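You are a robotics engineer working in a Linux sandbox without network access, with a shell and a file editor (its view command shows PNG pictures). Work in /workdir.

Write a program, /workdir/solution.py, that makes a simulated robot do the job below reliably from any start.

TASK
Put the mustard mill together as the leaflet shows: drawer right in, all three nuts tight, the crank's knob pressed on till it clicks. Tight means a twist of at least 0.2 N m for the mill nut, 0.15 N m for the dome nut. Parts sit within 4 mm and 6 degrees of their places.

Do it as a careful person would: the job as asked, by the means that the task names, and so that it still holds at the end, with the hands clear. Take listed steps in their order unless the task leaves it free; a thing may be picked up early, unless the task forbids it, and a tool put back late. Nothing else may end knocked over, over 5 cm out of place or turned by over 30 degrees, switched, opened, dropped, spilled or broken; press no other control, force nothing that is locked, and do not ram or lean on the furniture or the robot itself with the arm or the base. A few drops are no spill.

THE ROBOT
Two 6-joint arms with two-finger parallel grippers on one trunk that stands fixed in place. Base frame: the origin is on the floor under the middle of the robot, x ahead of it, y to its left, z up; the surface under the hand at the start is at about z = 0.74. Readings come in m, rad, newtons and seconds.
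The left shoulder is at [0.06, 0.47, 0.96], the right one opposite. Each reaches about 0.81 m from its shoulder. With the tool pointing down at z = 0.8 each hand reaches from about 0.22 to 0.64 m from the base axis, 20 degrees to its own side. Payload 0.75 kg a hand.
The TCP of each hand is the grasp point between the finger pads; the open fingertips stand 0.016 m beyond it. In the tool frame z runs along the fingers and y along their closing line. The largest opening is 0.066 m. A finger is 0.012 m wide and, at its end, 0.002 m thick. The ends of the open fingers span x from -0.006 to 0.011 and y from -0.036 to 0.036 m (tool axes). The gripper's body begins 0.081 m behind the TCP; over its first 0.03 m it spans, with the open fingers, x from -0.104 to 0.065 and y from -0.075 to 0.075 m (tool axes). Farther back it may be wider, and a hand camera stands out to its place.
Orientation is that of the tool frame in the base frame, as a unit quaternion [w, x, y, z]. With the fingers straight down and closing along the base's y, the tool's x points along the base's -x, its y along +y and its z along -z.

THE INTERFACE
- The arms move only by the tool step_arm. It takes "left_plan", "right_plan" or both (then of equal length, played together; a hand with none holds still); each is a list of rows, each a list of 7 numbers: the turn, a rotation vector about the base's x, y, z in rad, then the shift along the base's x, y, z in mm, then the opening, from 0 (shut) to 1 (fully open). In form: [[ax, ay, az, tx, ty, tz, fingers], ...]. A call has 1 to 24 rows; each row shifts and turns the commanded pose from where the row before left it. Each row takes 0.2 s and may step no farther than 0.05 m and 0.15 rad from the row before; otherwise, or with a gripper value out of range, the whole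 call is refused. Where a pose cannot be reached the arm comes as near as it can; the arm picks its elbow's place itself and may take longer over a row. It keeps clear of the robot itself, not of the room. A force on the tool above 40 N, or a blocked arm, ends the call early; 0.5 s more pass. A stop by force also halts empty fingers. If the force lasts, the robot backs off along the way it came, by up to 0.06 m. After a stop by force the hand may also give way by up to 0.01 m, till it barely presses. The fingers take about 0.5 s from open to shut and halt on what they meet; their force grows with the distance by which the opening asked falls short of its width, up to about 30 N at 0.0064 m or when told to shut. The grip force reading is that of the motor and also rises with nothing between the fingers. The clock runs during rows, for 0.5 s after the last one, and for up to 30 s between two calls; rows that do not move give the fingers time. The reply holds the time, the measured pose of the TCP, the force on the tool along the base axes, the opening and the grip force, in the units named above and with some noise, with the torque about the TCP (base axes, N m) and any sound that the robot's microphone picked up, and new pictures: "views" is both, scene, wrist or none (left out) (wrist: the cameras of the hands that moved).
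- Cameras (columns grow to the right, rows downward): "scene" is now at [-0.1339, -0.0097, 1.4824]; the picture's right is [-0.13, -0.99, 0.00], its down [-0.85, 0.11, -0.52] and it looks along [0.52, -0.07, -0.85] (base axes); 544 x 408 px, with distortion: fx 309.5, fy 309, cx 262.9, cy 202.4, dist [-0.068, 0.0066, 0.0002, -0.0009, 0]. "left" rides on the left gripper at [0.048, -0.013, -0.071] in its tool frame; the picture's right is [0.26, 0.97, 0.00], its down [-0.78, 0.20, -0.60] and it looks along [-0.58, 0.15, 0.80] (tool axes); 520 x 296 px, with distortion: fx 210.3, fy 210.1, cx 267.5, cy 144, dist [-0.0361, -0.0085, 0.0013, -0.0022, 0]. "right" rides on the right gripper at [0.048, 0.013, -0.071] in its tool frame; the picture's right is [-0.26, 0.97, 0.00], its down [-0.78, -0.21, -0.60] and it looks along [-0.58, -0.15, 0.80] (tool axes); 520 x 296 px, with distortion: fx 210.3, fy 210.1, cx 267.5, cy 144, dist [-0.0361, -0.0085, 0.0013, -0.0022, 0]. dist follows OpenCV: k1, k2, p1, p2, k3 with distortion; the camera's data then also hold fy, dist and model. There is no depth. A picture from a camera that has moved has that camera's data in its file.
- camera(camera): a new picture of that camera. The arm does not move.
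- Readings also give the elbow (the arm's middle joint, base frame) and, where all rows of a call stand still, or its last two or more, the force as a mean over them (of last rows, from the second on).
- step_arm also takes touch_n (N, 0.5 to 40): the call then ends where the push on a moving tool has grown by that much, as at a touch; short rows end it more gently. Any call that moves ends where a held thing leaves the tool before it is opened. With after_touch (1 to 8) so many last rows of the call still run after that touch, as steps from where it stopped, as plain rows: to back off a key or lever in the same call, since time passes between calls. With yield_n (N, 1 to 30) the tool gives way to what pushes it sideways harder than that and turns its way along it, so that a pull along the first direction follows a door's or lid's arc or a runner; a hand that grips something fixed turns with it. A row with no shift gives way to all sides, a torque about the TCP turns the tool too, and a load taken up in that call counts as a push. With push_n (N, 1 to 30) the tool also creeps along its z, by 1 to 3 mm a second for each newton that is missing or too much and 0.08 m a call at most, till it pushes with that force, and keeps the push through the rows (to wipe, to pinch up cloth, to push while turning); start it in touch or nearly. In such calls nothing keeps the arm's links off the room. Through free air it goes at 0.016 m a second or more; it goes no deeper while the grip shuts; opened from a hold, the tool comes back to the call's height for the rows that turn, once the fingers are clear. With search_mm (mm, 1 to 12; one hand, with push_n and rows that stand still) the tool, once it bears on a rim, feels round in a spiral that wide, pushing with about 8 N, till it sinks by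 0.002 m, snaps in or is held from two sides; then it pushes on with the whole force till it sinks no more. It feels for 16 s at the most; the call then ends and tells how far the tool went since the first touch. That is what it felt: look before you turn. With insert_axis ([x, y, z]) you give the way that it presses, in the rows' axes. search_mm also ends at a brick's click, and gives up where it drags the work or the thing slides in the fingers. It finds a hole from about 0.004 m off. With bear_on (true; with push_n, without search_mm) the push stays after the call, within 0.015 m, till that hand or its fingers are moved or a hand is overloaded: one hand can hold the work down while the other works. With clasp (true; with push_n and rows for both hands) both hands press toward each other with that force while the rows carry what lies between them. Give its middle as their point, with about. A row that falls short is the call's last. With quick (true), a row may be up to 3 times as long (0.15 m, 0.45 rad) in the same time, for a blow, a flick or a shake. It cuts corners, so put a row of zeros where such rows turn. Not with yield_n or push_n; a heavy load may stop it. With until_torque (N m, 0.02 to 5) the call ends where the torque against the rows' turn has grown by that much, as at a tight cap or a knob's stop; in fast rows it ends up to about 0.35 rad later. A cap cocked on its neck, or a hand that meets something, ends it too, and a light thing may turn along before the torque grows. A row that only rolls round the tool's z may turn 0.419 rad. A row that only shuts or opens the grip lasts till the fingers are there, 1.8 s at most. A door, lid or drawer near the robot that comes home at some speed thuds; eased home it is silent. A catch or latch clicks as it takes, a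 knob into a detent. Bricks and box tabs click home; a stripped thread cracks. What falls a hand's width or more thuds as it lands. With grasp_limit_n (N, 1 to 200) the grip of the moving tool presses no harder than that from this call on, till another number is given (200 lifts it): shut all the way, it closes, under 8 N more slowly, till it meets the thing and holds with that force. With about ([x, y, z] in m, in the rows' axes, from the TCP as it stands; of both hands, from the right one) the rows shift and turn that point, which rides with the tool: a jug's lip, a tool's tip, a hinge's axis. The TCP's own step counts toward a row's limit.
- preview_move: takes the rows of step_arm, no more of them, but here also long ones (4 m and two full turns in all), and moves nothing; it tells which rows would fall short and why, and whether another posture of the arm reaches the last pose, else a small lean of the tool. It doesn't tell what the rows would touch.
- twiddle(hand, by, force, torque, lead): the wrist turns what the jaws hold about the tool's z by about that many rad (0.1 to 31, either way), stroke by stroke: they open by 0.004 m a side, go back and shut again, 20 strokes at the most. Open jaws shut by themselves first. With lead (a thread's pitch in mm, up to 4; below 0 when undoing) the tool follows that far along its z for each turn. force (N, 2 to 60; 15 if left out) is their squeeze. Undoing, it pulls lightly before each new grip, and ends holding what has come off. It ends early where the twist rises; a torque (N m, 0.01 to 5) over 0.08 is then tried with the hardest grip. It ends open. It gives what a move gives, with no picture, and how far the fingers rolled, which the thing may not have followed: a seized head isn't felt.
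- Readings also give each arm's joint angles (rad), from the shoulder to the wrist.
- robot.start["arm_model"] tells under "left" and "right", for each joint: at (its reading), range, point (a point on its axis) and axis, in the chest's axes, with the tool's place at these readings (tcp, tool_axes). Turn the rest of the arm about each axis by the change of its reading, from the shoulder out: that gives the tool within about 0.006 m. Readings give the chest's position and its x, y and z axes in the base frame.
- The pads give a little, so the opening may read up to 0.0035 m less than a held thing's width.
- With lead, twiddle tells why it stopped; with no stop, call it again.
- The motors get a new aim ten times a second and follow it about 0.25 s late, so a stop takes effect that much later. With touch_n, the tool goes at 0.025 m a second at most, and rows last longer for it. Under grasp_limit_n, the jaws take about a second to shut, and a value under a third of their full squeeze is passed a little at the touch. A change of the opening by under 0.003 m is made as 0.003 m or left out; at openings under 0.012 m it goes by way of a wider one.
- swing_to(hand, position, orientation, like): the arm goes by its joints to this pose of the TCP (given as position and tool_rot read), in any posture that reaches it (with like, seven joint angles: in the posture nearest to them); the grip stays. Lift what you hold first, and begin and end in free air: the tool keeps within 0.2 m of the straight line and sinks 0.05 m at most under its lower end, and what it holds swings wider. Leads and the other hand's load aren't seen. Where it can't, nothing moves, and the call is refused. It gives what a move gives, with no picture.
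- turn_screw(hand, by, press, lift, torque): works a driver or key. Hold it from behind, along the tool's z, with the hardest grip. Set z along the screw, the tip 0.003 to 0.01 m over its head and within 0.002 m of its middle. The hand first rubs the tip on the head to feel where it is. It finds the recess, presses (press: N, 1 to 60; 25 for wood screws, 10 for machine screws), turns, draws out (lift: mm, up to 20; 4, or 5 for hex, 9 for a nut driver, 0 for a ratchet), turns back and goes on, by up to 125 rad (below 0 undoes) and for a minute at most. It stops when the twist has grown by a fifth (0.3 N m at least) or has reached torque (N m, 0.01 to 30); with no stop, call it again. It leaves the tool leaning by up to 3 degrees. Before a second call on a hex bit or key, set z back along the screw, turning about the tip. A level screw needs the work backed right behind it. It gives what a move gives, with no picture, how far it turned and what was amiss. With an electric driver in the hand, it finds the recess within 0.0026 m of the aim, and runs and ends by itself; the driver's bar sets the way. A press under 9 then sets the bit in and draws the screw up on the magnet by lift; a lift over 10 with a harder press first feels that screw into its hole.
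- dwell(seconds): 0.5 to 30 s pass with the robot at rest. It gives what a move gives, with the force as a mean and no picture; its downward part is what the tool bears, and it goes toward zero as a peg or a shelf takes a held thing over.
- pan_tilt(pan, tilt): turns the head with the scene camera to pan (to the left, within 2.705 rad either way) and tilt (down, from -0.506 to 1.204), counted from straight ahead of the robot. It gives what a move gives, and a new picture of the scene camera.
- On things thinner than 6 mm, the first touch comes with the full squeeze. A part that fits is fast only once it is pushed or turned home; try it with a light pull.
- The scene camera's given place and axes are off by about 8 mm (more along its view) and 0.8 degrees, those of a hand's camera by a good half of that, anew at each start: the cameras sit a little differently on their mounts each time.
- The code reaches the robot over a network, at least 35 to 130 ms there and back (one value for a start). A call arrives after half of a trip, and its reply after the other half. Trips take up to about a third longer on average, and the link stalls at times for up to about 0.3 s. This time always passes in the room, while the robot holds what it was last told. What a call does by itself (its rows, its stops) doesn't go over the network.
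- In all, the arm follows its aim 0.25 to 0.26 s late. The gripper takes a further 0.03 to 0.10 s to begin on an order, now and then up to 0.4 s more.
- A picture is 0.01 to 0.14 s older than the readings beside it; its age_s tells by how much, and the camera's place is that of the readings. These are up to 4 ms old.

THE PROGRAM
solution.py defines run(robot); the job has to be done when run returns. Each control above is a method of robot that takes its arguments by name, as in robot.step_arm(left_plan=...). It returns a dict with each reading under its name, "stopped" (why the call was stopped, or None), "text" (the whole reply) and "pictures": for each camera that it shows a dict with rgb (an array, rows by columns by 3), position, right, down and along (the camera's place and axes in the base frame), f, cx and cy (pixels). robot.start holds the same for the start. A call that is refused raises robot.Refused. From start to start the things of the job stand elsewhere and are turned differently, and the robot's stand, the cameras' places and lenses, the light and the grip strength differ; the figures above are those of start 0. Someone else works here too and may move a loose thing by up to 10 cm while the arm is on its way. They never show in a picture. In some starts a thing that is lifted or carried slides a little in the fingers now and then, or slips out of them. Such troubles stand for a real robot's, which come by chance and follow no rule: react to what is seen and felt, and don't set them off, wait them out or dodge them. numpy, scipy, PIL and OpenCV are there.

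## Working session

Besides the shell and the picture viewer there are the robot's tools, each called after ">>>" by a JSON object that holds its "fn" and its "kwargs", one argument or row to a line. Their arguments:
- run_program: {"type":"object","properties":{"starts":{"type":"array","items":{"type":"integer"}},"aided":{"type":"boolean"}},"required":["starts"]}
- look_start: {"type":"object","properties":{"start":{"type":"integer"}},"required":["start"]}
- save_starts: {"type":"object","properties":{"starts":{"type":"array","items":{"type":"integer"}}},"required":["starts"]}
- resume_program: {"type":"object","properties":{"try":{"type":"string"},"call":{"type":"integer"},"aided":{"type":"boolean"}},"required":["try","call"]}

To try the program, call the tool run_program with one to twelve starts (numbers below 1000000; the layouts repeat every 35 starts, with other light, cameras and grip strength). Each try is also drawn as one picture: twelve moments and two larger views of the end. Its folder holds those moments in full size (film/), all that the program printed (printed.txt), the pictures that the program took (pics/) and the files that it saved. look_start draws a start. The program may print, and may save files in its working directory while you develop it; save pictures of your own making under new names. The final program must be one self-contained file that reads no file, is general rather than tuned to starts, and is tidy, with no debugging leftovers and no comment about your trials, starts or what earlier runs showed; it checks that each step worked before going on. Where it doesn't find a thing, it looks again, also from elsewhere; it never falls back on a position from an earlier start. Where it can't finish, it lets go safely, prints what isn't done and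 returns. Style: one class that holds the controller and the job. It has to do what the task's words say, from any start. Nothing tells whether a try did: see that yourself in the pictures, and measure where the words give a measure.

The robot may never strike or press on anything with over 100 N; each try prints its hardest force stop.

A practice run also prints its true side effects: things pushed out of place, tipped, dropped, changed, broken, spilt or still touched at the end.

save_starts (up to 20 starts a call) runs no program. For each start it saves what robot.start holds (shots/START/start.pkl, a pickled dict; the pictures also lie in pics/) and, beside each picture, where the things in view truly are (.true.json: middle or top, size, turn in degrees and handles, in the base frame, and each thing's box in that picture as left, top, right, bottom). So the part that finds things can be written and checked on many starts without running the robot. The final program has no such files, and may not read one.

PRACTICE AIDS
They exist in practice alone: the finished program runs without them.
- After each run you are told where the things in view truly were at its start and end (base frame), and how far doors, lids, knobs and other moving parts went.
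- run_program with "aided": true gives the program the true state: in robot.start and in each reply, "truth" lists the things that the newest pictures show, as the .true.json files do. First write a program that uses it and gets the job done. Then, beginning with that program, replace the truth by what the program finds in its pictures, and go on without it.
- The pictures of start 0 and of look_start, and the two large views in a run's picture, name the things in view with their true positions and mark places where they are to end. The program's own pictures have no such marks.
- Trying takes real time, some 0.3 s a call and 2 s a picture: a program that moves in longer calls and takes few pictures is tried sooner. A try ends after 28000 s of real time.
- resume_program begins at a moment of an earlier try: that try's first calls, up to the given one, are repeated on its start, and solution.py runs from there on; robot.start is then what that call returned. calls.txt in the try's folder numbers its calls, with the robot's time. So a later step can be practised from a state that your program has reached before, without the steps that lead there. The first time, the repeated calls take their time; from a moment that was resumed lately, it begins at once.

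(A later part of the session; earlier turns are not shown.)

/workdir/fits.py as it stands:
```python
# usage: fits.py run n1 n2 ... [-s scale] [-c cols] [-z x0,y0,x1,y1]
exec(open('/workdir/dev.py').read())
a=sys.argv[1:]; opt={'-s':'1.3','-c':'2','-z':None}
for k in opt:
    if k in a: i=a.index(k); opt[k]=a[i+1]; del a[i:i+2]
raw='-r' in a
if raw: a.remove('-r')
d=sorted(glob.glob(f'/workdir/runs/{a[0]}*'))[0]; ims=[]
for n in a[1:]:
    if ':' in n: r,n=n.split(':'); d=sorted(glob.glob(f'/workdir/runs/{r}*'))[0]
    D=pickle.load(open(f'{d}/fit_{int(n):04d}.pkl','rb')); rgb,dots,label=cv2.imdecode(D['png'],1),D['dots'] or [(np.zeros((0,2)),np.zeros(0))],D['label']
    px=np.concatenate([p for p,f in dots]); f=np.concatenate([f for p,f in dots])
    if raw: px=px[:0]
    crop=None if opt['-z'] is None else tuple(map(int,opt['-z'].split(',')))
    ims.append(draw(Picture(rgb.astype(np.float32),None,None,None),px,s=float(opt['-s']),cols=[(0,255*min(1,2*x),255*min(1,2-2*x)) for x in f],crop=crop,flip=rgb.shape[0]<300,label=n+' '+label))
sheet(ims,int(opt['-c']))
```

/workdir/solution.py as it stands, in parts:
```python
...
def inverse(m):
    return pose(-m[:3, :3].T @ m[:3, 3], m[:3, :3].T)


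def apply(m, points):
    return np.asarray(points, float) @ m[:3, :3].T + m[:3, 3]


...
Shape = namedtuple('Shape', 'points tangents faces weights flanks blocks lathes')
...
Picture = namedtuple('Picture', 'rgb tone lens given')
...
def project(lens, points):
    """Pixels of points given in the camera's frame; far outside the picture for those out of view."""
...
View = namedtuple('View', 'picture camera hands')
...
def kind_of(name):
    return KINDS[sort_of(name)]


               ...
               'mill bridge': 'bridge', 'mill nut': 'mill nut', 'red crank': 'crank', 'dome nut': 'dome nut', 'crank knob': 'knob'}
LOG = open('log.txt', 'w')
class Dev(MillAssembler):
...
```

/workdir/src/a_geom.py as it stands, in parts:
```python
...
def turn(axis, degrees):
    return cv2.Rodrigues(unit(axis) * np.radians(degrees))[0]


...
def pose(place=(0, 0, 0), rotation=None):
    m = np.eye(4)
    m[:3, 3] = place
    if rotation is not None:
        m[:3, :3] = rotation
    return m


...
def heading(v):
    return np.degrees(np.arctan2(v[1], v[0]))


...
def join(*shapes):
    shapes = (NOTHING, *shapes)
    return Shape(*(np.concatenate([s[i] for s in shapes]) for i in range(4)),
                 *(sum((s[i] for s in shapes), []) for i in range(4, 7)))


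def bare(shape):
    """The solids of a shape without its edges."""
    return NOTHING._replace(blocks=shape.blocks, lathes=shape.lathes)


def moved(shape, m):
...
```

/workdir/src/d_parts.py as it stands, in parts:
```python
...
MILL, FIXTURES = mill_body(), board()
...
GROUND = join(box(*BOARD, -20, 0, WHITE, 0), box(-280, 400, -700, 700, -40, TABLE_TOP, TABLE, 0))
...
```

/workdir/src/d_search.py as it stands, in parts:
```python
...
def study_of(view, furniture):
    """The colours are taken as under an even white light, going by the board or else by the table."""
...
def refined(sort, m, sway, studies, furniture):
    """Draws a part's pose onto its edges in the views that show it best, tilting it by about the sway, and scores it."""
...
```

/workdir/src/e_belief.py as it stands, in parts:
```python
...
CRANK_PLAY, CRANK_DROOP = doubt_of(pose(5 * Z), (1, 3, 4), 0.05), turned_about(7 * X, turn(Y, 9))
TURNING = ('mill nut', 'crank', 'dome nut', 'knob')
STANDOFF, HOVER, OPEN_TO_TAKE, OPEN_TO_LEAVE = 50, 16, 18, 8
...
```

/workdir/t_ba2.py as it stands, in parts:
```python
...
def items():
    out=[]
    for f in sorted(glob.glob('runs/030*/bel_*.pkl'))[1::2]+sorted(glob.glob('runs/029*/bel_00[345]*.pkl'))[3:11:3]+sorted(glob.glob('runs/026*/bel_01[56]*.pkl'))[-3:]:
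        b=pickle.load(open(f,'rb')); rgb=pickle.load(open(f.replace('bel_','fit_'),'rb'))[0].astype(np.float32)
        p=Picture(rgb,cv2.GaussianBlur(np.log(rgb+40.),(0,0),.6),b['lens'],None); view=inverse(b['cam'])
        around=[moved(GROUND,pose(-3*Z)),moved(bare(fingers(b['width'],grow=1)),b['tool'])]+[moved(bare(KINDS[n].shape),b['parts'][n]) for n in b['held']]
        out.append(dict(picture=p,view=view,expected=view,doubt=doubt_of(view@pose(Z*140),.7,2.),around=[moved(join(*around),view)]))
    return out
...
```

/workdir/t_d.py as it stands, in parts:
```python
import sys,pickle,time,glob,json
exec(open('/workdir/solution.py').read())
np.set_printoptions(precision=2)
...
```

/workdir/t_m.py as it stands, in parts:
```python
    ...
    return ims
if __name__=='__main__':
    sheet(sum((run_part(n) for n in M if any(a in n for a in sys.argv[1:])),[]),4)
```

```bash
cd /workdir && cat > ev.sh <<'EOF'
# usage: ev.sh run [pattern]   main events
grep -h "${2:-PLAN\|TROUBLE\|MOVED\|REPLY\|LEAD\|PRESS\|POINTED\|friction}" runs/$1/log.txt | sed 's/  */ /g; s/\[ /[/g; s/; the commanded pose is now the measured one//; s/ believed / b /; s/stopped in row/row/' | cut -c1-${3:-170}
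EOF
sh ev.sh 036_start8 "PLAN\|TROUBLE\|REPLY\|LEAD\|PRESS\|POINTED\|friction" 200; grep -h "STROKE" runs/036_start3/log.txt runs/036_start8/log.txt | sed 's/  */ /g; s/\[ /[/g; s/true //g; s/mill nut/n/' | awk '/gap -?0\.[0-2]/' | cut -c1-130
```

```text
[75 197s] PLAN drawer left mill [-50.3 0. 12.2] cost 2.6 pick az -0 lean 41 place az 0 lean 40
[102 240s] PLAN ring right mill [0. 0. 59.3] cost 4.0 pick az 60 lean 50 place az 15 lean 50
[116 265s] REPLY {'stopped': 'row 5 (right hand): the held thing left the tool', 'stopped in row 5 (right hand)': 'the held thing left the tool; the commanded pose is now the measured one'}
[116 265s] TROUBLE the right arm row 5 (right hand): the held thing left the tool ['put_on:1821', 'move:1969', 'move:1473', 'pick:1393', 'lift:1971', 'lift:1372', 'slide:1982']
[132 303s] PLAN ring right mill [0. 0. 59.3] cost 4.7 pick az 121 lean 44 place az 0 lean 45
[160 349s] PLAN cone right mill [0. 0. 51.2] cost 1.2 pick az 105 lean 45 place az 15 lean 45
[193 402s] PLAN hopper left mill [0. 0. 66.7] cost 1.3 pick az 7 lean 38 place az -53 lean 39
[230 458s] PLAN pillar 1 right mill [0. -54.3 67.1] cost 3.1 pick az 75 lean 45 place az 90 lean 45
[261 508s] PLAN pillar 2 right board [-195.3 30.6 -0. ] cost 4.6 pick az 45 lean 35 place az 105 lean 35
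[283 544s] PLAN pillar 2 left mill [0. 54.3 67.1] cost 3.4 pick az -60 lean 61 place az -90 lean 60
[315 594s] PLAN bridge left mill [0. 0. 125.1] cost 8.5 pick az -89 lean 49 place az -90 lean 50
[355 647s] PLAN mill nut 1 right mill [0. -54.3 142.5] cost 4.1 pick az -45 lean 35 place az 45 lean 35
[399 718s] friction right 45 100 -25 [8.4 12.9 11.3 8.8 11.7 16.5 15.4 18.5]
[779 1182s] REPLY {'stopped': 'row 3 (right hand): the held thing left the tool', 'stopped in row 3 (right hand)': 'the held thing left the tool; the commanded pose is now the measured one'}
[779 1182s] TROUBLE the right arm row 3 (right hand): the held thing left the tool ['put_on:1814', 'secure:1973', 'secure:1795', 'tighten:1550', 'twist_after:1505', 'follow:1158', 'drive:1142']
[833 1302s] friction right 45 105 -20 [19.6 15.3 11.6 0.8 9.6 12.4 13.5 18.4]
[860 1332s] PLAN mill nut 2 right mill [0. 54.3 142.5] cost 6.8 pick az 108 lean 45 place az 30 lean 45
[902 1399s] friction left 50 15 -95 [11.2 8.6 10.8 6.4 13.1 9.1 -0.4]
[1226 1805s] PLAN crank left board [-198.6 15.8 0. ] cost 10.8 pick az -82 lean 8 place az 0 lean 0
[1246 1830s] PLAN crank left mill [0. 0. 153.2] cost 4.9 pick az -92 lean 44 place az -40 lean 45
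[1284 1889s] PLAN dome nut right mill [0. 0. 170.2] cost 3.7 pick az 32 lean 45 place az 60 lean 45
[1311 1932s] LEAD ('left', 70, 0) 11.71477107873644 11
[1336 1970s] friction right 50 95 -5 [11. 16.7 6.8 13. 10.9 21.7 13.6]
[1447 2100s] TROUBLE the grip missed the dome nut ['put_on:1814', 'secure:1973', 'secure:1798', 'tighten:1546']
[1490 2212s] LEAD ('left', 58, 0) 5.7837811594587585 5
[1514 2253s] friction right 50 95 0 [13. 8.1 3.3 12.9 13.8 15.7]
[1805 2599s] REPLY {'stopped': 'row 3 (right hand): the held thing left the tool', 'stopped in row 3 (right hand)': 'the held thing left the tool; the commanded pose is now the measured one'}
[1805 2599s] TROUBLE the right arm row 3 (right hand): the held thing left the tool ['put_on:1814', 'secure:1973', 'secure:1798', 'tighten:1550', 'twist_after:1505', 'follow:1158', 'drive:1142']
[1848 2706s] LEAD ('left', 58, 0) 2.8307456852394877 2
[1871 2745s] friction right 50 95 -5 [14.5 12.5 1.2 14.2 17.5 22.2 19.8]
[1903 2778s] REPLY {'stopped': 'row 1 (right hand): the held thing left the tool', 'stopped in row 1 (right hand)': 'the held thing left the tool; the commanded pose is now the measured one'}
[1903 2778s] TROUBLE the right arm row 1 (right hand): the held thing left the tool ['put_on:1814', 'secure:1973', 'secure:1798', 'tighten:1550', 'twist_after:1505', 'follow:1158', 'drive:1142']
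[1940 2872s] LEAD ('left', 58, 0) 2.8310228553370096 2
[1963 2910s] friction right 50 95 -5 [17.8 9.9 7.3 10. 14.1 15.1 19.2]
[1989 2942s] REPLY {'stopped': 'row 3 (right hand): the held thing left the tool', 'stopped in row 3 (right hand)': 'the held thing left the tool; the commanded pose is now the measured one'}
[1989 2942s] TROUBLE the right arm row 3 (right hand): the held thing left the tool ['put_on:1814', 'secure:1973', 'secure:1798', 'tighten:1550', 'twist_after:1505', 'follow:1158', 'drive:1142']
[2033 3062s] LEAD ('left', 58, 0) 3.8211338304533715 3
[2058 3102s] friction right 50 95 -5 [13.6 12.7 6.2 9.7 15.4 16.4 -1.1]
[2092 3145s] LEAD ('left', 45, 0) 24.759594525714583 45
[2109 3172s] LEAD ('right', 45, 0) 23.70619910739409 23
[2127 3206s] POINTED crank: true [0. -42. 166.] yaw -94.0 tilt 0 | b [-0.7 -41.2 166.8] tilt 1.6 yaw -94
[2127 3206s] PLAN knob right crank [-1.5 -78.5 163.2] cost 3.3 pick az 159 lean 4 place az 44 lean 80
[2190 3293s] REPLY {'heard': 'thud'}
[2192 3293s] TROUBLE the knob is not where it was put ['put_on:1821', 'move:1969', 'move:1479']
[2227 3390s] TROUBLE no hand can bring the knob to its place ['put_on:1819']
[2264 3501s] TROUBLE no hand can bring the knob to its place ['put_on:1819']
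[2296 3591s] TROUBLE no hand can bring the knob to its place ['put_on:1819']
[2327 3670s] TROUBLE no hand can bring the knob to its place ['put_on:1819']
[2360 3758s] TROUBLE no hand can bring the knob to its place ['put_on:1819']
[2391 3837s] TROUBLE no hand can bring the knob to its place ['put_on:1819']
[733 1261s] STROKE 2100 gap 0.02 [1 6 0 1 -1 -12 -3 0 -2 3] n 2: [1. -54. 142.] yaw -165.0 tilt 0 
[750 1285s] STROKE 2220 gap -0.22 [10 8 8 8 4 0 36 27] n 2: [1. -54. 142.] yaw 87.0 tilt 0 
[770 1311s] STROKE 2370 gap -0.07 [8 28 13 33 11 27 7 27 4 30] n 2: [1. -54. 142.] yaw 85.0 tilt 0 
[1259 1981s] STROKE 2175 gap 0.06 [10 4 3 16 27] n 1: [0. 56. 142.] yaw -105.0 tilt 0 
[1274 1998s] STROKE 2205 gap -0.08 [48 20] n 1: [0. 56. 142.] yaw -109.0 tilt 0 
[858 1328s] STROKE 70 gap 0.25 [26 14] n 1: [-2. -58. 142.] yaw -143.0 tilt 0 
```

```bash
cd /workdir && sed -n '/^\[1765 /,/^\[1802 /p' runs/036_start3/log.txt | sed 's/  */ /g; s/\[ /[/g' | cut -c1-170; sed -n '/LEAD/,/friction/p' runs/036_start3/log.txt | head -8 | cut -c1-150; ls runs/036_start3/fit_13[7-9]* runs/036_start3/fit_17[6-9]* runs/036_start3/fit_180*; ls runs/036_start3/film | head -20
```

```text
[1765 2640s] look r right 0.94/143 0.2mm 0.1d; mill 0.77/105 1.5mm 0.4d; dome nut 0.87/56 0.9mm 0.4d; crank 0.80/194 2.1mm 3.4d
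[1765 2640s] STROKE 2100 gap 1.92 [6 -3 10 -1 4 1 -5] dome nut: true [3. 1. 173.] yaw -142.0 tilt 0 crank: true [-1. 39. 165.] yaw 96.0 tilt 1 
[1768 2646s] look r right 0.90/106 0.1mm 0.0d; mill 0.62/157 1.3mm 0.4d; board 0.94/18 0.9mm 0.4d; dome nut 0.84/41 0.6mm 0.1d; crank 0.85/61 1.4mm 2.5d
[1782 2661s] look r right 0.93/133 0.2mm 0.1d; mill 0.82/112 1.1mm 0.4d; dome nut 0.85/53 0.2mm 0.1d; crank 0.81/194 1.7mm 3.1d
[1782 2661s] STROKE 2200 gap 1.61 [7 10 24 9 6 5 5] dome nut: true [3. 0. 173.] yaw 119.0 tilt 0 crank: true [-2. 39. 166.] yaw 98.0 tilt 0 
[1788 2670s] look r right 0.87/107 0.1mm 0.1d; mill 0.63/187 0.7mm 0.9d; board 0.95/21 0.5mm 0.2d; dome nut 0.92/32 0.4mm 0.1d; crank 0.82/58 1.5mm 2.4d
[1802 2684s] look r right 0.95/133 0.1mm 0.0d; mill 0.80/148 1.2mm 0.6d; dome nut 0.86/45 0.7mm 0.2d; crank 0.46/198 3.9mm 6.2d
[1396 2179s] LEAD ('left', 45, 0) 8.727714940927939 8
[1399 2187s] look l left 0.87/147 0.3mm 0.1d; mill 0.62/276 1.1mm 0.5d; crank 0.67/161 0.7mm 1.2d
[1403 2191s] look l left 0.89/147 0.4mm 0.1d; mill 0.63/313 0.5mm 0.3d; crank 0.61/176 0.5mm 0.4d
[1410 2199s] look l left 0.90/113 0.1mm 0.1d; mill 0.52/381 1.3mm 0.3d; crank 0.72/151 7.5mm 10.3d
[1413 2208s] look r right 0.90/120 0.2mm 0.1d; mill 0.59/94 2.0mm 0.5d; board! 0.96/12 0.4mm 0.2d; dome nut 0.93/46 0.6mm 0.0d; crank 0.76/72 3.5mm 5.
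[1421 2219s] friction right 50 115 15 [18.8 17.   6.   9.7 -3.1  6.9 14.2]
[1880 2779s] LEAD ('left', 45, 0) 18.787096882240636 41
[1883 2787s] look l left 0.89/147 0.3mm 0.0d; mill 0.56/298 1.5mm 0.6d; crank 0.67/107 7.8mm 10.8d
runs/036_start3/fit_1372.pkl
runs/036_start3/fit_1375.pkl
runs/036_start3/fit_1380.pkl
runs/036_start3/fit_1384.pkl
runs/036_start3/fit_1385.pkl
runs/036_start3/fit_1386.pkl
runs/036_start3/fit_1388.pkl
runs/036_start3/fit_1395.pkl
runs/036_start3/fit_1396.pkl
runs/036_start3/fit_1399.pkl
runs/036_start3/fit_1765.pkl
runs/036_start3/fit_1768.pkl
runs/036_start3/fit_1782.pkl
runs/036_start3/fit_1788.pkl
runs/036_start3/fit_1802.pkl
runs/036_start3/fit_1807.pkl
00_0s.png
01_60s.png
02_180s.png
03_292s.png
04_454s.png
05_692s.png
06_1058s.png
07_1304s.png
08_1611s.png
09_1980s.png
10_2700s.png
11_3002s.png
```

```bash
cd /workdir && sed -n '/^\[1336 /,/^\[1447 /p' runs/036_start8/log.txt | sed 's/  */ /g; s/\[ /[/g; s/true //g' | cut -c1-150 | tail -14; sed -n '/PLAN knob/,/TROUBLE/p' runs/036_start8/log.txt | sed 's/  */ /g; s/\[ /[/g' | cut -c1-130 | awk 'NR<24 || NR>66'
```

```text
[1376 2017s] look r right 0.94/101 0.1mm 0.0d; mill 0.66/134 1.9mm 0.6d; board! 0.92/7 0.3mm 0.2d; dome nut 0.94/33 0.2mm 0.1d; crank 0.58/101 1.0mm 1
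[1390 2031s] look r right 0.95/143 0.3mm 0.0d; mill 0.74/116 0.9mm 0.3d; board! 0.98/11 0.2mm 0.1d; dome nut 0.79/56 0.8mm 0.2d; crank 0.73/109 0.9mm 
[1390 2031s] STROKE 300 gap 6.94 [12 -3 7 -6 4 -8 2] dome nut: [0. -2. 178.] yaw -136.0 tilt 0 crank: [-13. 35. 161.] yaw 109.0 tilt 10 
[1393 2037s] look r right 0.92/103 0.1mm 0.0d; mill 0.64/138 2.1mm 0.7d; board 0.96/13 0.6mm 0.3d; dome nut 0.90/33 0.5mm 0.1d; crank 0.67/99 0.8mm 1.
[1407 2051s] look r right 0.96/143 0.2mm 0.0d; mill 0.72/165 0.2mm 0.5d; board! 0.98/12 0.2mm 0.1d; dome nut 0.83/55 0.8mm 0.2d; crank 0.74/125 1.4mm 
[1407 2051s] STROKE 400 gap 6.70 [9 -5 2 0 4 -2 2] dome nut: [0. -2. 178.] yaw 127.0 tilt 0 crank: [-13. 35. 161.] yaw 109.0 tilt 10 
[1410 2057s] look r right 0.92/107 0.0mm 0.0d; mill 0.59/140 1.9mm 0.6d; board! 0.94/9 0.3mm 0.2d; dome nut 0.90/33 0.2mm 0.1d; crank 0.69/98 0.8mm 0.
[1424 2071s] look r right 0.98/143 0.1mm 0.0d; mill 0.72/155 0.1mm 0.4d; board! 0.97/12 0.3mm 0.1d; dome nut 0.82/55 0.7mm 0.2d; crank 0.77/122 1.2mm 
[1424 2071s] STROKE 500 gap 6.48 [0 1 4 -5 6 -5 -3] dome nut: [0. -2. 178.] yaw 29.0 tilt 0 crank: [-12. 35. 161.] yaw 109.0 tilt 10 
[1428 2078s] look r right 0.95/106 0.1mm 0.1d; mill 0.68/128 1.7mm 0.6d; board! 0.93/9 0.3mm 0.2d; dome nut 0.90/36 0.4mm 0.1d; crank 0.64/96 1.7mm 3.
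[1439 2089s] look r right 0.97/143 0.1mm 0.0d; mill 0.75/140 0.6mm 0.5d; board! 0.98/11 0.2mm 0.1d; dome nut 0.85/55 0.4mm 0.1d; crank 0.80/119 1.4mm 
[1439 2089s] STROKE 600 gap 6.24 [7 1 2 -1 6 0 -4] dome nut: [0. -3. 177.] yaw -72.0 tilt 1 crank: [-12. 35. 161.] yaw 108.0 tilt 10 
[1442 2095s] look r right 0.95/109 0.1mm 0.0d; mill 0.67/134 2.1mm 0.6d; board! 0.87/10 0.4mm 0.2d; dome nut 0.92/37 0.4mm 0.1d; crank 0.64/78 1.9mm 2
[1447 2100s] TROUBLE the grip missed the dome nut ['put_on:1814', 'secure:1973', 'secure:1798', 'tighten:1546']
[2127 3206s] PLAN knob right crank [-1.5 -78.5 163.2] cost 3.3 pick az 159 lean 4 place az 44 lean 80
[2130 3214s] look r right 0.95/144 0.1mm 0.1d; knob 0.72/80 4.8mm 1.5d
[2133 3216s] look r right 0.90/146 0.2mm 0.1d; knob 0.71/93 1.9mm 1.0d
[2139 3222s] width 24.5
[2140 3224s] at [-86.8 -334.5 46.1] miss [1.4 0.9 2.8] tilt 83.3 yaw -30.7 F [0.6 -0.4 -5.7]
[2141 3224s] JUMP knob 0.49
[2141 3224s] look r knob 0.65/90 2.2mm 14.0d
[2145 3238s] post True left az -60 lean 45 back 91
[2146 3238s] JUMP knob 0.7
[2146 3238s] look l left 0.98/95 0.0mm 0.0d; board! 0.92/6 0.7mm 0.2d; knob 0.82/37 1.2mm 4.4d
[2147 3238s] look r knob 0.52/88 1.0mm 1.3d
[2148 3238s] look r knob 0.52/89 0.1mm 0.2d; crank 0.95/17 1.6mm 2.2d
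[2149 3239s] at [-2. -78.7 189. ] miss [-0.5 -0.2 1.5] tilt 0.4 yaw 43.8 F [10.1 4.5 -6.9]
[2150 3239s] look l left 0.98/95 0.0mm 0.0d; board! 0.95/5 0.6mm 0.2d; knob 0.79/37 0.4mm 0.2d; crank 0.77/105 1.1mm 2.4d
[2151 3240s] at [-0.6 -78.3 185.3] miss [0.9 0.2 0.8] tilt 0.9 yaw 43.8 F [-6. -6.4 4.8]
[2152 3241s] at [-2. -78. 180.1] miss [-0.5 0.5 -1.9] tilt 0.3 yaw 44.0 F [3. 1.2 1.5]
[2153 3242s] at [0.3 -78.9 179.7] miss [1.8 -0.4 6.2] tilt 0.5 yaw 43.8 F [-8.7 -4.6 5.2]
[2155 3248s] at [-1.9 -77.5 194.3] miss [-0.4 0.9 1.8] tilt 0.3 yaw 43.9 F [0.1 -1.2 -7.3]
[2156 3248s] JUMP knob 0.51
[2156 3248s] look r knob 0.66/78 4.7mm 15.4d; crank 0.83/16 0.7mm 0.5d
[2157 3250s] at [-1.5 -77.2 190.1] miss [0. 1.3 2.6] tilt 0.5 yaw 43.8 F [-1.1 0. -6.9]
[2158 3250s] JUMP knob 0.51
[2158 3250s] look l left 0.98/74 0.0mm 0.0d; board! 0.95/11 0.7mm 0.3d; knob 0.76/38 5.3mm 6.3d; crank 0.78/104 1.2mm 1.8d
```

```bash
cd /workdir && python3 fits.py 036_start3 1410 1765 1802 036_start8:2141 2147 2156 -s 1.1 -c 2 && tail -3 dev.py | cut -c1-200; sed -n '/^\[2158 /,/TROUBLE/p' runs/036_start8/log.txt | sed 's/  */ /g; s/\[ /[/g' | cut -c1-130 | tail -32
```

```text
            cv2.circle(im,(int(u[0]),int(u[1])),17,tuple(map(int,cols[i])),-1,cv2.LINE_AA,4)
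    cv2.putText(im,f"el{np.degrees(np.arcsin(-f[2])):.0f} d{it['d']:.0f} az{heading(f):.0f} y{it['o']['yaw']:.0f} t{it['o']['tilt']}",(4,14),0,0.45,(255,0,0),1,cv2.LINE_AA)
    return im
[2160 3252s] at [-2. -78. 183.6] miss [-0.5 0.5 1.6] tilt 0.4 yaw 44.2 F [-8.7 -3.9 2.6]
[2161 3253s] at [1.4 -79.5 178.9] miss [2.9 -1. 5.4] tilt 0.4 yaw 44.0 F [-0.4 0.5 6.6]
[2163 3259s] at [-0.3 -79.2 191.2] miss [1.2 -0.7 -1.3] tilt 0.4 yaw 43.6 F [-0.1 -1.2 -6.6]
[2164 3259s] look r knob 0.49/84 1.8mm 1.1d; crank 0.93/27 0.3mm 0.4d
[2165 3260s] at [-1.6 -78.8 183.5] miss [0.9 -0.4 -4. ] tilt 0.4 yaw 43.9 F [-0.1 -1.6 2.9]
[2166 3260s] look l left 0.98/78 0.0mm 0.0d; board! 0.96/9 0.5mm 0.2d; knob 0.74/37 0.9mm 0.2d; crank 0.78/94 0.6mm 0.9d
[2167 3261s] at [-2.8 -77.8 188.1] miss [-0.3 0.6 3.6] tilt 0.3 yaw 43.9 F [7.6 5.5 -6.2]
[2168 3262s] at [-2. -78.5 180.9] miss [0.5 -0.1 -1.1] tilt 0.1 yaw 43.7 F [0.7 1.4 5.3]
[2169 3263s] at [-1.7 -79.6 179.3] miss [0.8 -1.2 5.8] tilt 0.9 yaw 43.6 F [0.8 -1. 6. ]
[2171 3268s] at [-3.9 -78.8 193.5] miss [-1.4 -0.4 1. ] tilt 0.5 yaw 43.9 F [-0.4 0.4 -6.9]
[2172 3268s] JUMP knob 0.5
[2172 3268s] look r knob 0.69/50 3.2mm 9.2d; crank 0.92/25 0.9mm 1.1d
[2173 3270s] at [-1.3 -78.2 188.5] miss [-1. -0.6 1. ] tilt 0.2 yaw 44.1 F [-1.3 0.9 -6.7]
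[2174 3270s] look l left 0.98/74 0.0mm 0.0d; board 0.99/13 0.3mm 0.1d; knob 0.64/36 1.8mm 1.3d; crank 0.79/107 0.4mm 0.9d
[2175 3271s] at [-0.3 -77.3 182.8] miss [0.1 0.4 -1.7] tilt 0.3 yaw 43.6 F [-9.8 -5. 1.1]
[2176 3272s] at [-1.2 -77.3 181. ] miss [-0.8 0.4 -1. ] tilt 0.5 yaw 43.8 F [1.6 0.6 3.1]
[2177 3273s] at [2.2 -79.5 179.4] miss [2.6 -1.8 5.9] tilt 0.6 yaw 43.5 F [-2.9 -1.9 6.3]
[2179 3279s] at [1.9 -78.5 196.1] miss [2.3 -0.9 3.6] tilt 0.7 yaw 43.9 F [3.7 -0.4 -6. ]
[2180 3279s] look r knob 0.73/46 0.2mm 1.9d; crank 0.74/26 2.1mm 3.1d
[2181 3280s] at [-0.8 -82.1 188.3] miss [1. -1.9 0.8] tilt 0.7 yaw 44.0 F [2.4 -0.6 3.7]
[2182 3280s] JUMP knob 0.63
[2182 3280s] look l left 0.98/74 0.0mm 0.0d; mill! 0.89/7 0.7mm 0.1d; board 0.99/13 0.2mm 0.1d; knob 0.82/37 2.0mm 15.1d; crank 0.
[2183 3282s] at [-1.4 -80.2 184.4] miss [0.4 0. -0.1] tilt 0.2 yaw 43.8 F [2.5 0.5 3.6]
[2184 3283s] at [-1.7 -80.2 182. ] miss [0.1 0. 0. ] tilt 0.2 yaw 43.9 F [0.8 -0.9 4.5]
[2185 3284s] at [-1.6 -80.1 177.5] miss [0.3 0.1 4. ] tilt 0.5 yaw 43.9 F [0.3 -1.5 6. ]
[2186 3288s] PASSED knob 16 calls 39
[2187 3289s] at [-2. -76.5 167.5] miss [-0.5 2. 1.3] tilt 0.9 yaw 44.0 F [-7.1 -4.8 4.3]
[2188 3290s] at [-1.8 -76. 163.5] miss [-0.3 2.5 2.3] tilt 0.4 yaw 44.1 F [-8.8 -3.4 4.4]
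[2190 3293s] REPLY {'heard': 'thud'}
[2191 3293s] look l left 0.98/110 0.0mm 0.0d; board! 0.99/11 0.1mm 0.0d; knob! 0.41/54 3.1mm 0.3d
[2192 3293s] look r right 0.89/133 0.4mm 0.1d; knob! 0.39/64 3.6mm 4.8d
[2192 3293s] TROUBLE the knob is not where it was put ['put_on:1821', 'move:1969', 'move:1479']
```

```bash
cd /workdir && grep -n "def sheet" -A8 dev.py | grep -i "imwrite\|save"; ls -t *.png pics/*.png 2>/dev/null | head -3
```

```text
27-    cv2.imwrite(out,np.vstack([np.hstack(ims[i:i+cols]) for i in range(0,len(ims),cols)]))
pics/m.png
pics/m2.png
pics/z.png
```

View /workdir/pics/m.png

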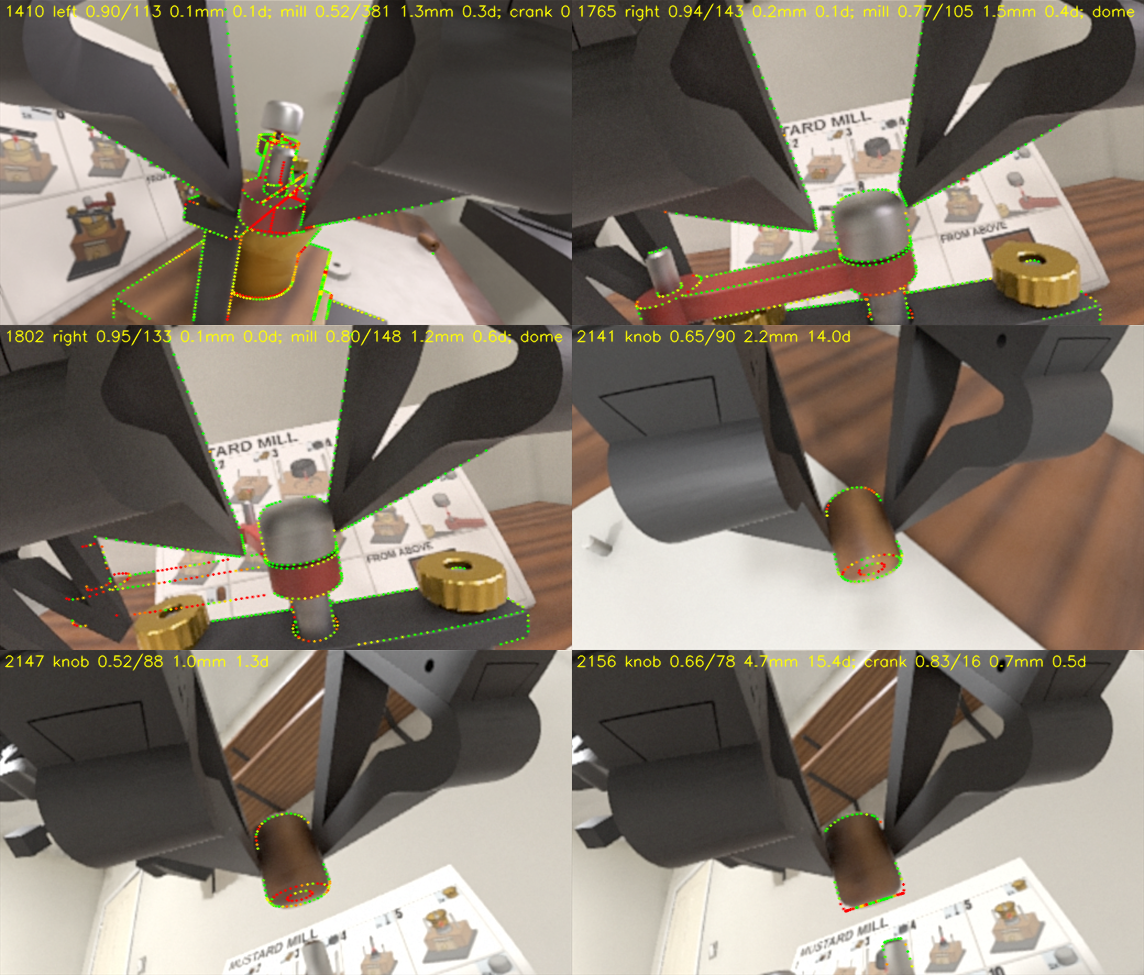

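```bash
cd /workdir && grep -h "FINDS knob\|FINDS crank\|INSPECT" runs/036_start8/log.txt | sed 's/  */ /g; s/\[ /[/g' | cut -c1-190 | head -14; sed -n '1443,1449p' runs/036_start8/calls.txt | cut -c1-260; ls runs/036_start8/fit_00[4-7]* runs/036_start3/fit_00[5-8]* | tr '\n' ' ' | sed 's/runs\/036_//g; s/.pkl//g'
```

```text
[51 112s] FINDS crank 0.98 [-149 331 15] t9 y-33 | 0.63 [-141 324 13] t7 y144 | 0.37 [-181 345 9] t10 y-32 || true [-149. 332. 18.] yaw -33.0 tilt 8 
[51 112s] FINDS knob 1.01 [-88 -348 13] t91 y-30 | 1.00 [-89 -347 12] t90 y150 | 0.60 [-92 -352 13] t90 y75 || true [-90. -347. 13.] yaw 60.0 tilt 90 
[51 112s] INSPECT hopper
[56 150s] INSPECT crank
[60 159s] FINDS crank 0.96 [-148 332 17] t8 y-33 || true [-149. 332. 18.] yaw -33.0 tilt 8 
[60 159s] INSPECT bridge
[64 168s] INSPECT knob
[71 188s] FINDS knob 1.23 [-87 -347 11] t84 y-32 | 1.16 [-88 -347 11] t91 y-29 | 1.16 [-89 -346 11] t94 y150 || true [-90. -347. 13.] yaw 60.0 tilt 90 
[71 188s] INSPECT pillar 2
[813 1263s] INSPECT mill nut 1
[1485 2195s] INSPECT dome nut
[1843 2691s] INSPECT dome nut
[1934 2854s] INSPECT dome nut
[2027 3044s] INSPECT dome nut
1443 2096.1 s step_arm
1444 2096.9 s step_arm
1445 2097.7 s step_arm
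1446 2098.6 s step_arm
1447 2099.6 s step_arm
1448 2100.6 s step_arm
1449 2102.9 s step_arm
start3/fit_0051 start3/fit_0054 start3/fit_0056 start3/fit_0058 start3/fit_0060 start3/fit_0064 start3/fit_0066 start3/fit_0070 start3/fit_0072 start3/fit_0074 start3/fit_0077 start3/fit_0079 start3/fit_0082 start3/fit_0084 start3/fit_0086 start3/fit_0088 start8/fit_0040 start8/fit_0043 start8/fit_0047 start8/fit_0049 start8/fit_0051 start8/fit_0054 start8/fit_0056 start8/fit_0058 start8/fit_0060 start8/fit_0062 start8/fit_0064 start8/fit_0069 start8/fit_0071 start8/fit_0073 start8/fit_0075 start8/fit_0079 
```

```bash
cd /workdir && cat > zo.py <<'EOF'
# usage: zo.py part halfsize run:call ...   zoomed crops round a believed part
import sys,pickle,glob
exec(open('/workdir/solution.py').read().replace("open('log.txt', 'w')","None"))
def load(r,n): return pickle.load(open(sorted(glob.glob(f'/workdir/runs/{r}*'))[0]+f'/fit_{int(n):04d}.pkl','rb'))
def view_of(D):
    rgb=cv2.imdecode(D['png'],1).astype(np.float32)
    return View(Picture(rgb,cv2.GaussianBlur(np.log(rgb+40.0),(0,0),0.6),D['lens'],None),D['camera'],Shape(*D['hands']))
if __name__=='__main__' and sys.argv[0].endswith('zo.py'):
    name,h=sys.argv[1],int(sys.argv[2]); ims=[]
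    for a in sys.argv[3:]:
        if ':' in a: r,a=a.split(':')
        D=load(r,a); v=view_of(D); c=project(D['lens'],apply(inverse(D['board']@v.camera)@D['parts'][name],kind_of(name).middle))
        im=cv2.getRectSubPix(v.picture.rgb.astype(np.uint8),(2*h,2*h),tuple(map(float,c)))[::-1,::-1,::-1]
        im=cv2.resize(im,(260,260),interpolation=cv2.INTER_CUBIC); cv2.putText(im,f'{r[-7:]}:{a}',(3,12),0,.4,(255,0,0)); ims.append(im)
    ims+=[0*ims[0]]*(-len(ims)%4); cv2.imwrite('/workdir/pics/m.png',np.vstack([np.hstack(ims[i:i+4]) for i in range(0,len(ims),4)]))
EOF
python3 zo.py knob 45 036_start8:69 71 2130 2133 036_start3:64 66 && cp pics/m.png pics/m2.png && python3 zo.py crank 100 036_start3:70 72 84 86 && python3 -c "
import cv2,numpy as np
cv2.imwrite('pics/m.png',np.vstack([cv2.imread('pics/m2.png'),cv2.imread('pics/m.png')]))"
```

```text
(no output)
```

View /workdir/pics/m.png

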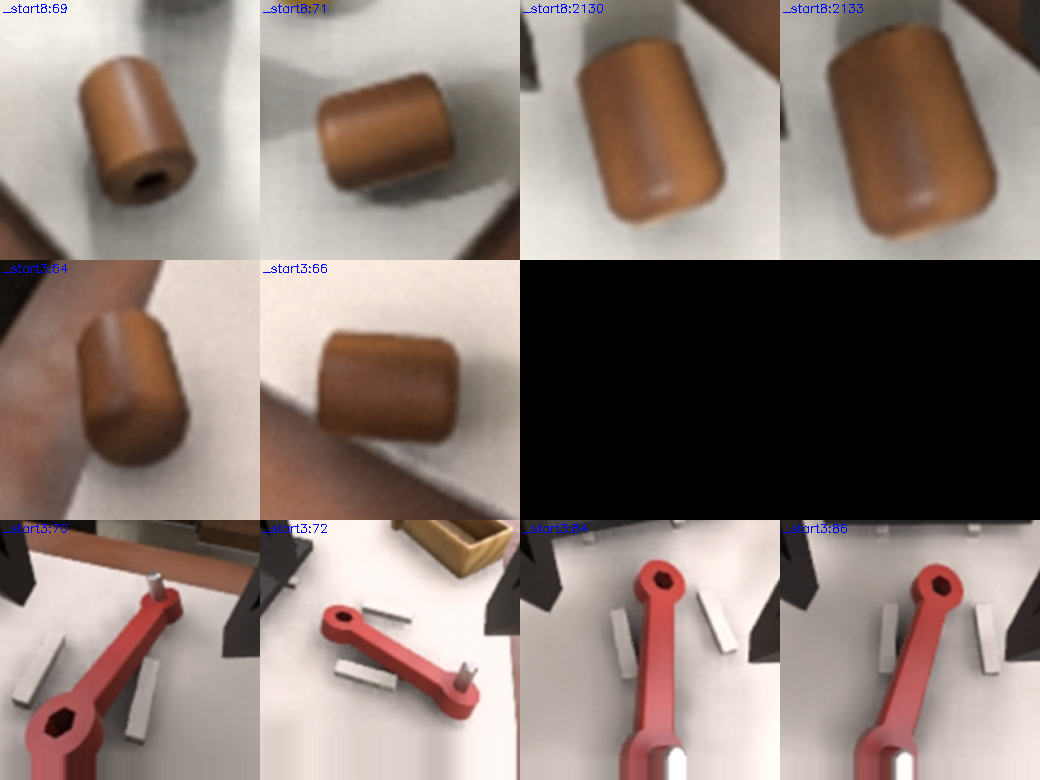

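```bash
cd /workdir && cat > t_i.py <<'EOF'
import sys; sys.argv[0]='x'; exec(open('/workdir/zo.py').read())
def furn(D,name):
    return join(bare(join(moved(GROUND,pose(-3*Z)),FIXTURES,Shape(*D['leaflet']),MILL)),*[moved(bare(kind_of(n).shape),m) for n,m in D['parts'].items() if n!=name])
for ns in ((70,72),(84,86)):
    Ds=[load('036_start3',n) for n in ns]; F=furn(Ds[0],'crank'); st=[study_of(view_of(D),F) for D in Ds]; m=Ds[0]['parts']['crank']; mid=kind_of('crank').middle
    c=apply(m,mid); yaw=heading(m[:3,0]); out=[]; t=time.time()
    for roll in (-24,-12,0,12,24):
        for pitch in (-10,0,10):
            f=refined('crank',pose(c,turn(Z,yaw)@turn(Y,pitch)@turn(X,roll))@pose(-mid),6,st,F)
            g=refined('crank',f.pose,3,st,F)
            e=Rotation.from_matrix(g.pose[:3,:3]).as_euler('ZYX',degrees=True)
            out.append((round(g.score,2),round(f.score,2),roll,pitch,e.round(),apply(g.pose,mid).round()))
    print(ns,Rotation.from_matrix(m[:3,:3]).as_euler('ZYX',degrees=True),round(time.time()-t,1))
    for o in sorted(out,key=lambda o:-o[0])[:6]: print('  ',o)
EOF
python3 t_i.py
```

```text
(70, 72) [158.9  -8.6  13.2] 6.5
   (np.float64(1.05), np.float64(1.03), -24, 10, array([162.,   1., -23.]), array([-152.,  295.,   16.]))
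   (np.float64(1.05), np.float64(1.03), -12, -10, array([162.,   1., -23.]), array([-152.,  295.,   16.]))
   (np.float64(1.05), np.float64(1.04), -12, 10, array([162.,   1., -23.]), array([-152.,  295.,   16.]))
   (np.float64(1.04), np.float64(1.03), -24, -10, array([162.,   1., -23.]), array([-152.,  295.,   16.]))
   (np.float64(1.04), np.float64(1.03), -24, 0, array([162.,   1., -23.]), array([-152.,  295.,   16.]))
   (np.float64(1.04), np.float64(1.03), -12, 0, array([162.,   1., -23.]), array([-152.,  295.,   16.]))
(84, 86) [162.    1.5  14.9] 6.2
   (np.float64(0.98), np.float64(0.84), 0, 0, array([162.,   1., -24.]), array([-153.,  295.,   16.]))
   (np.float64(0.97), np.float64(0.98), -24, -10, array([162.,   1., -25.]), array([-152.,  295.,   15.]))
   (np.float64(0.97), np.float64(0.98), -24, 0, array([162.,   1., -25.]), array([-152.,  295.,   15.]))
   (np.float64(0.97), np.float64(0.98), -24, 10, array([162.,   1., -25.]), array([-152.,  295.,   15.]))
   (np.float64(0.97), np.float64(0.94), -12, -10, array([162.,   1., -25.]), array([-152.,  295.,   16.]))
   (np.float64(0.97), np.float64(0.98), -12, 0, array([162.,   1., -25.]), array([-152.,  295.,   15.]))
```

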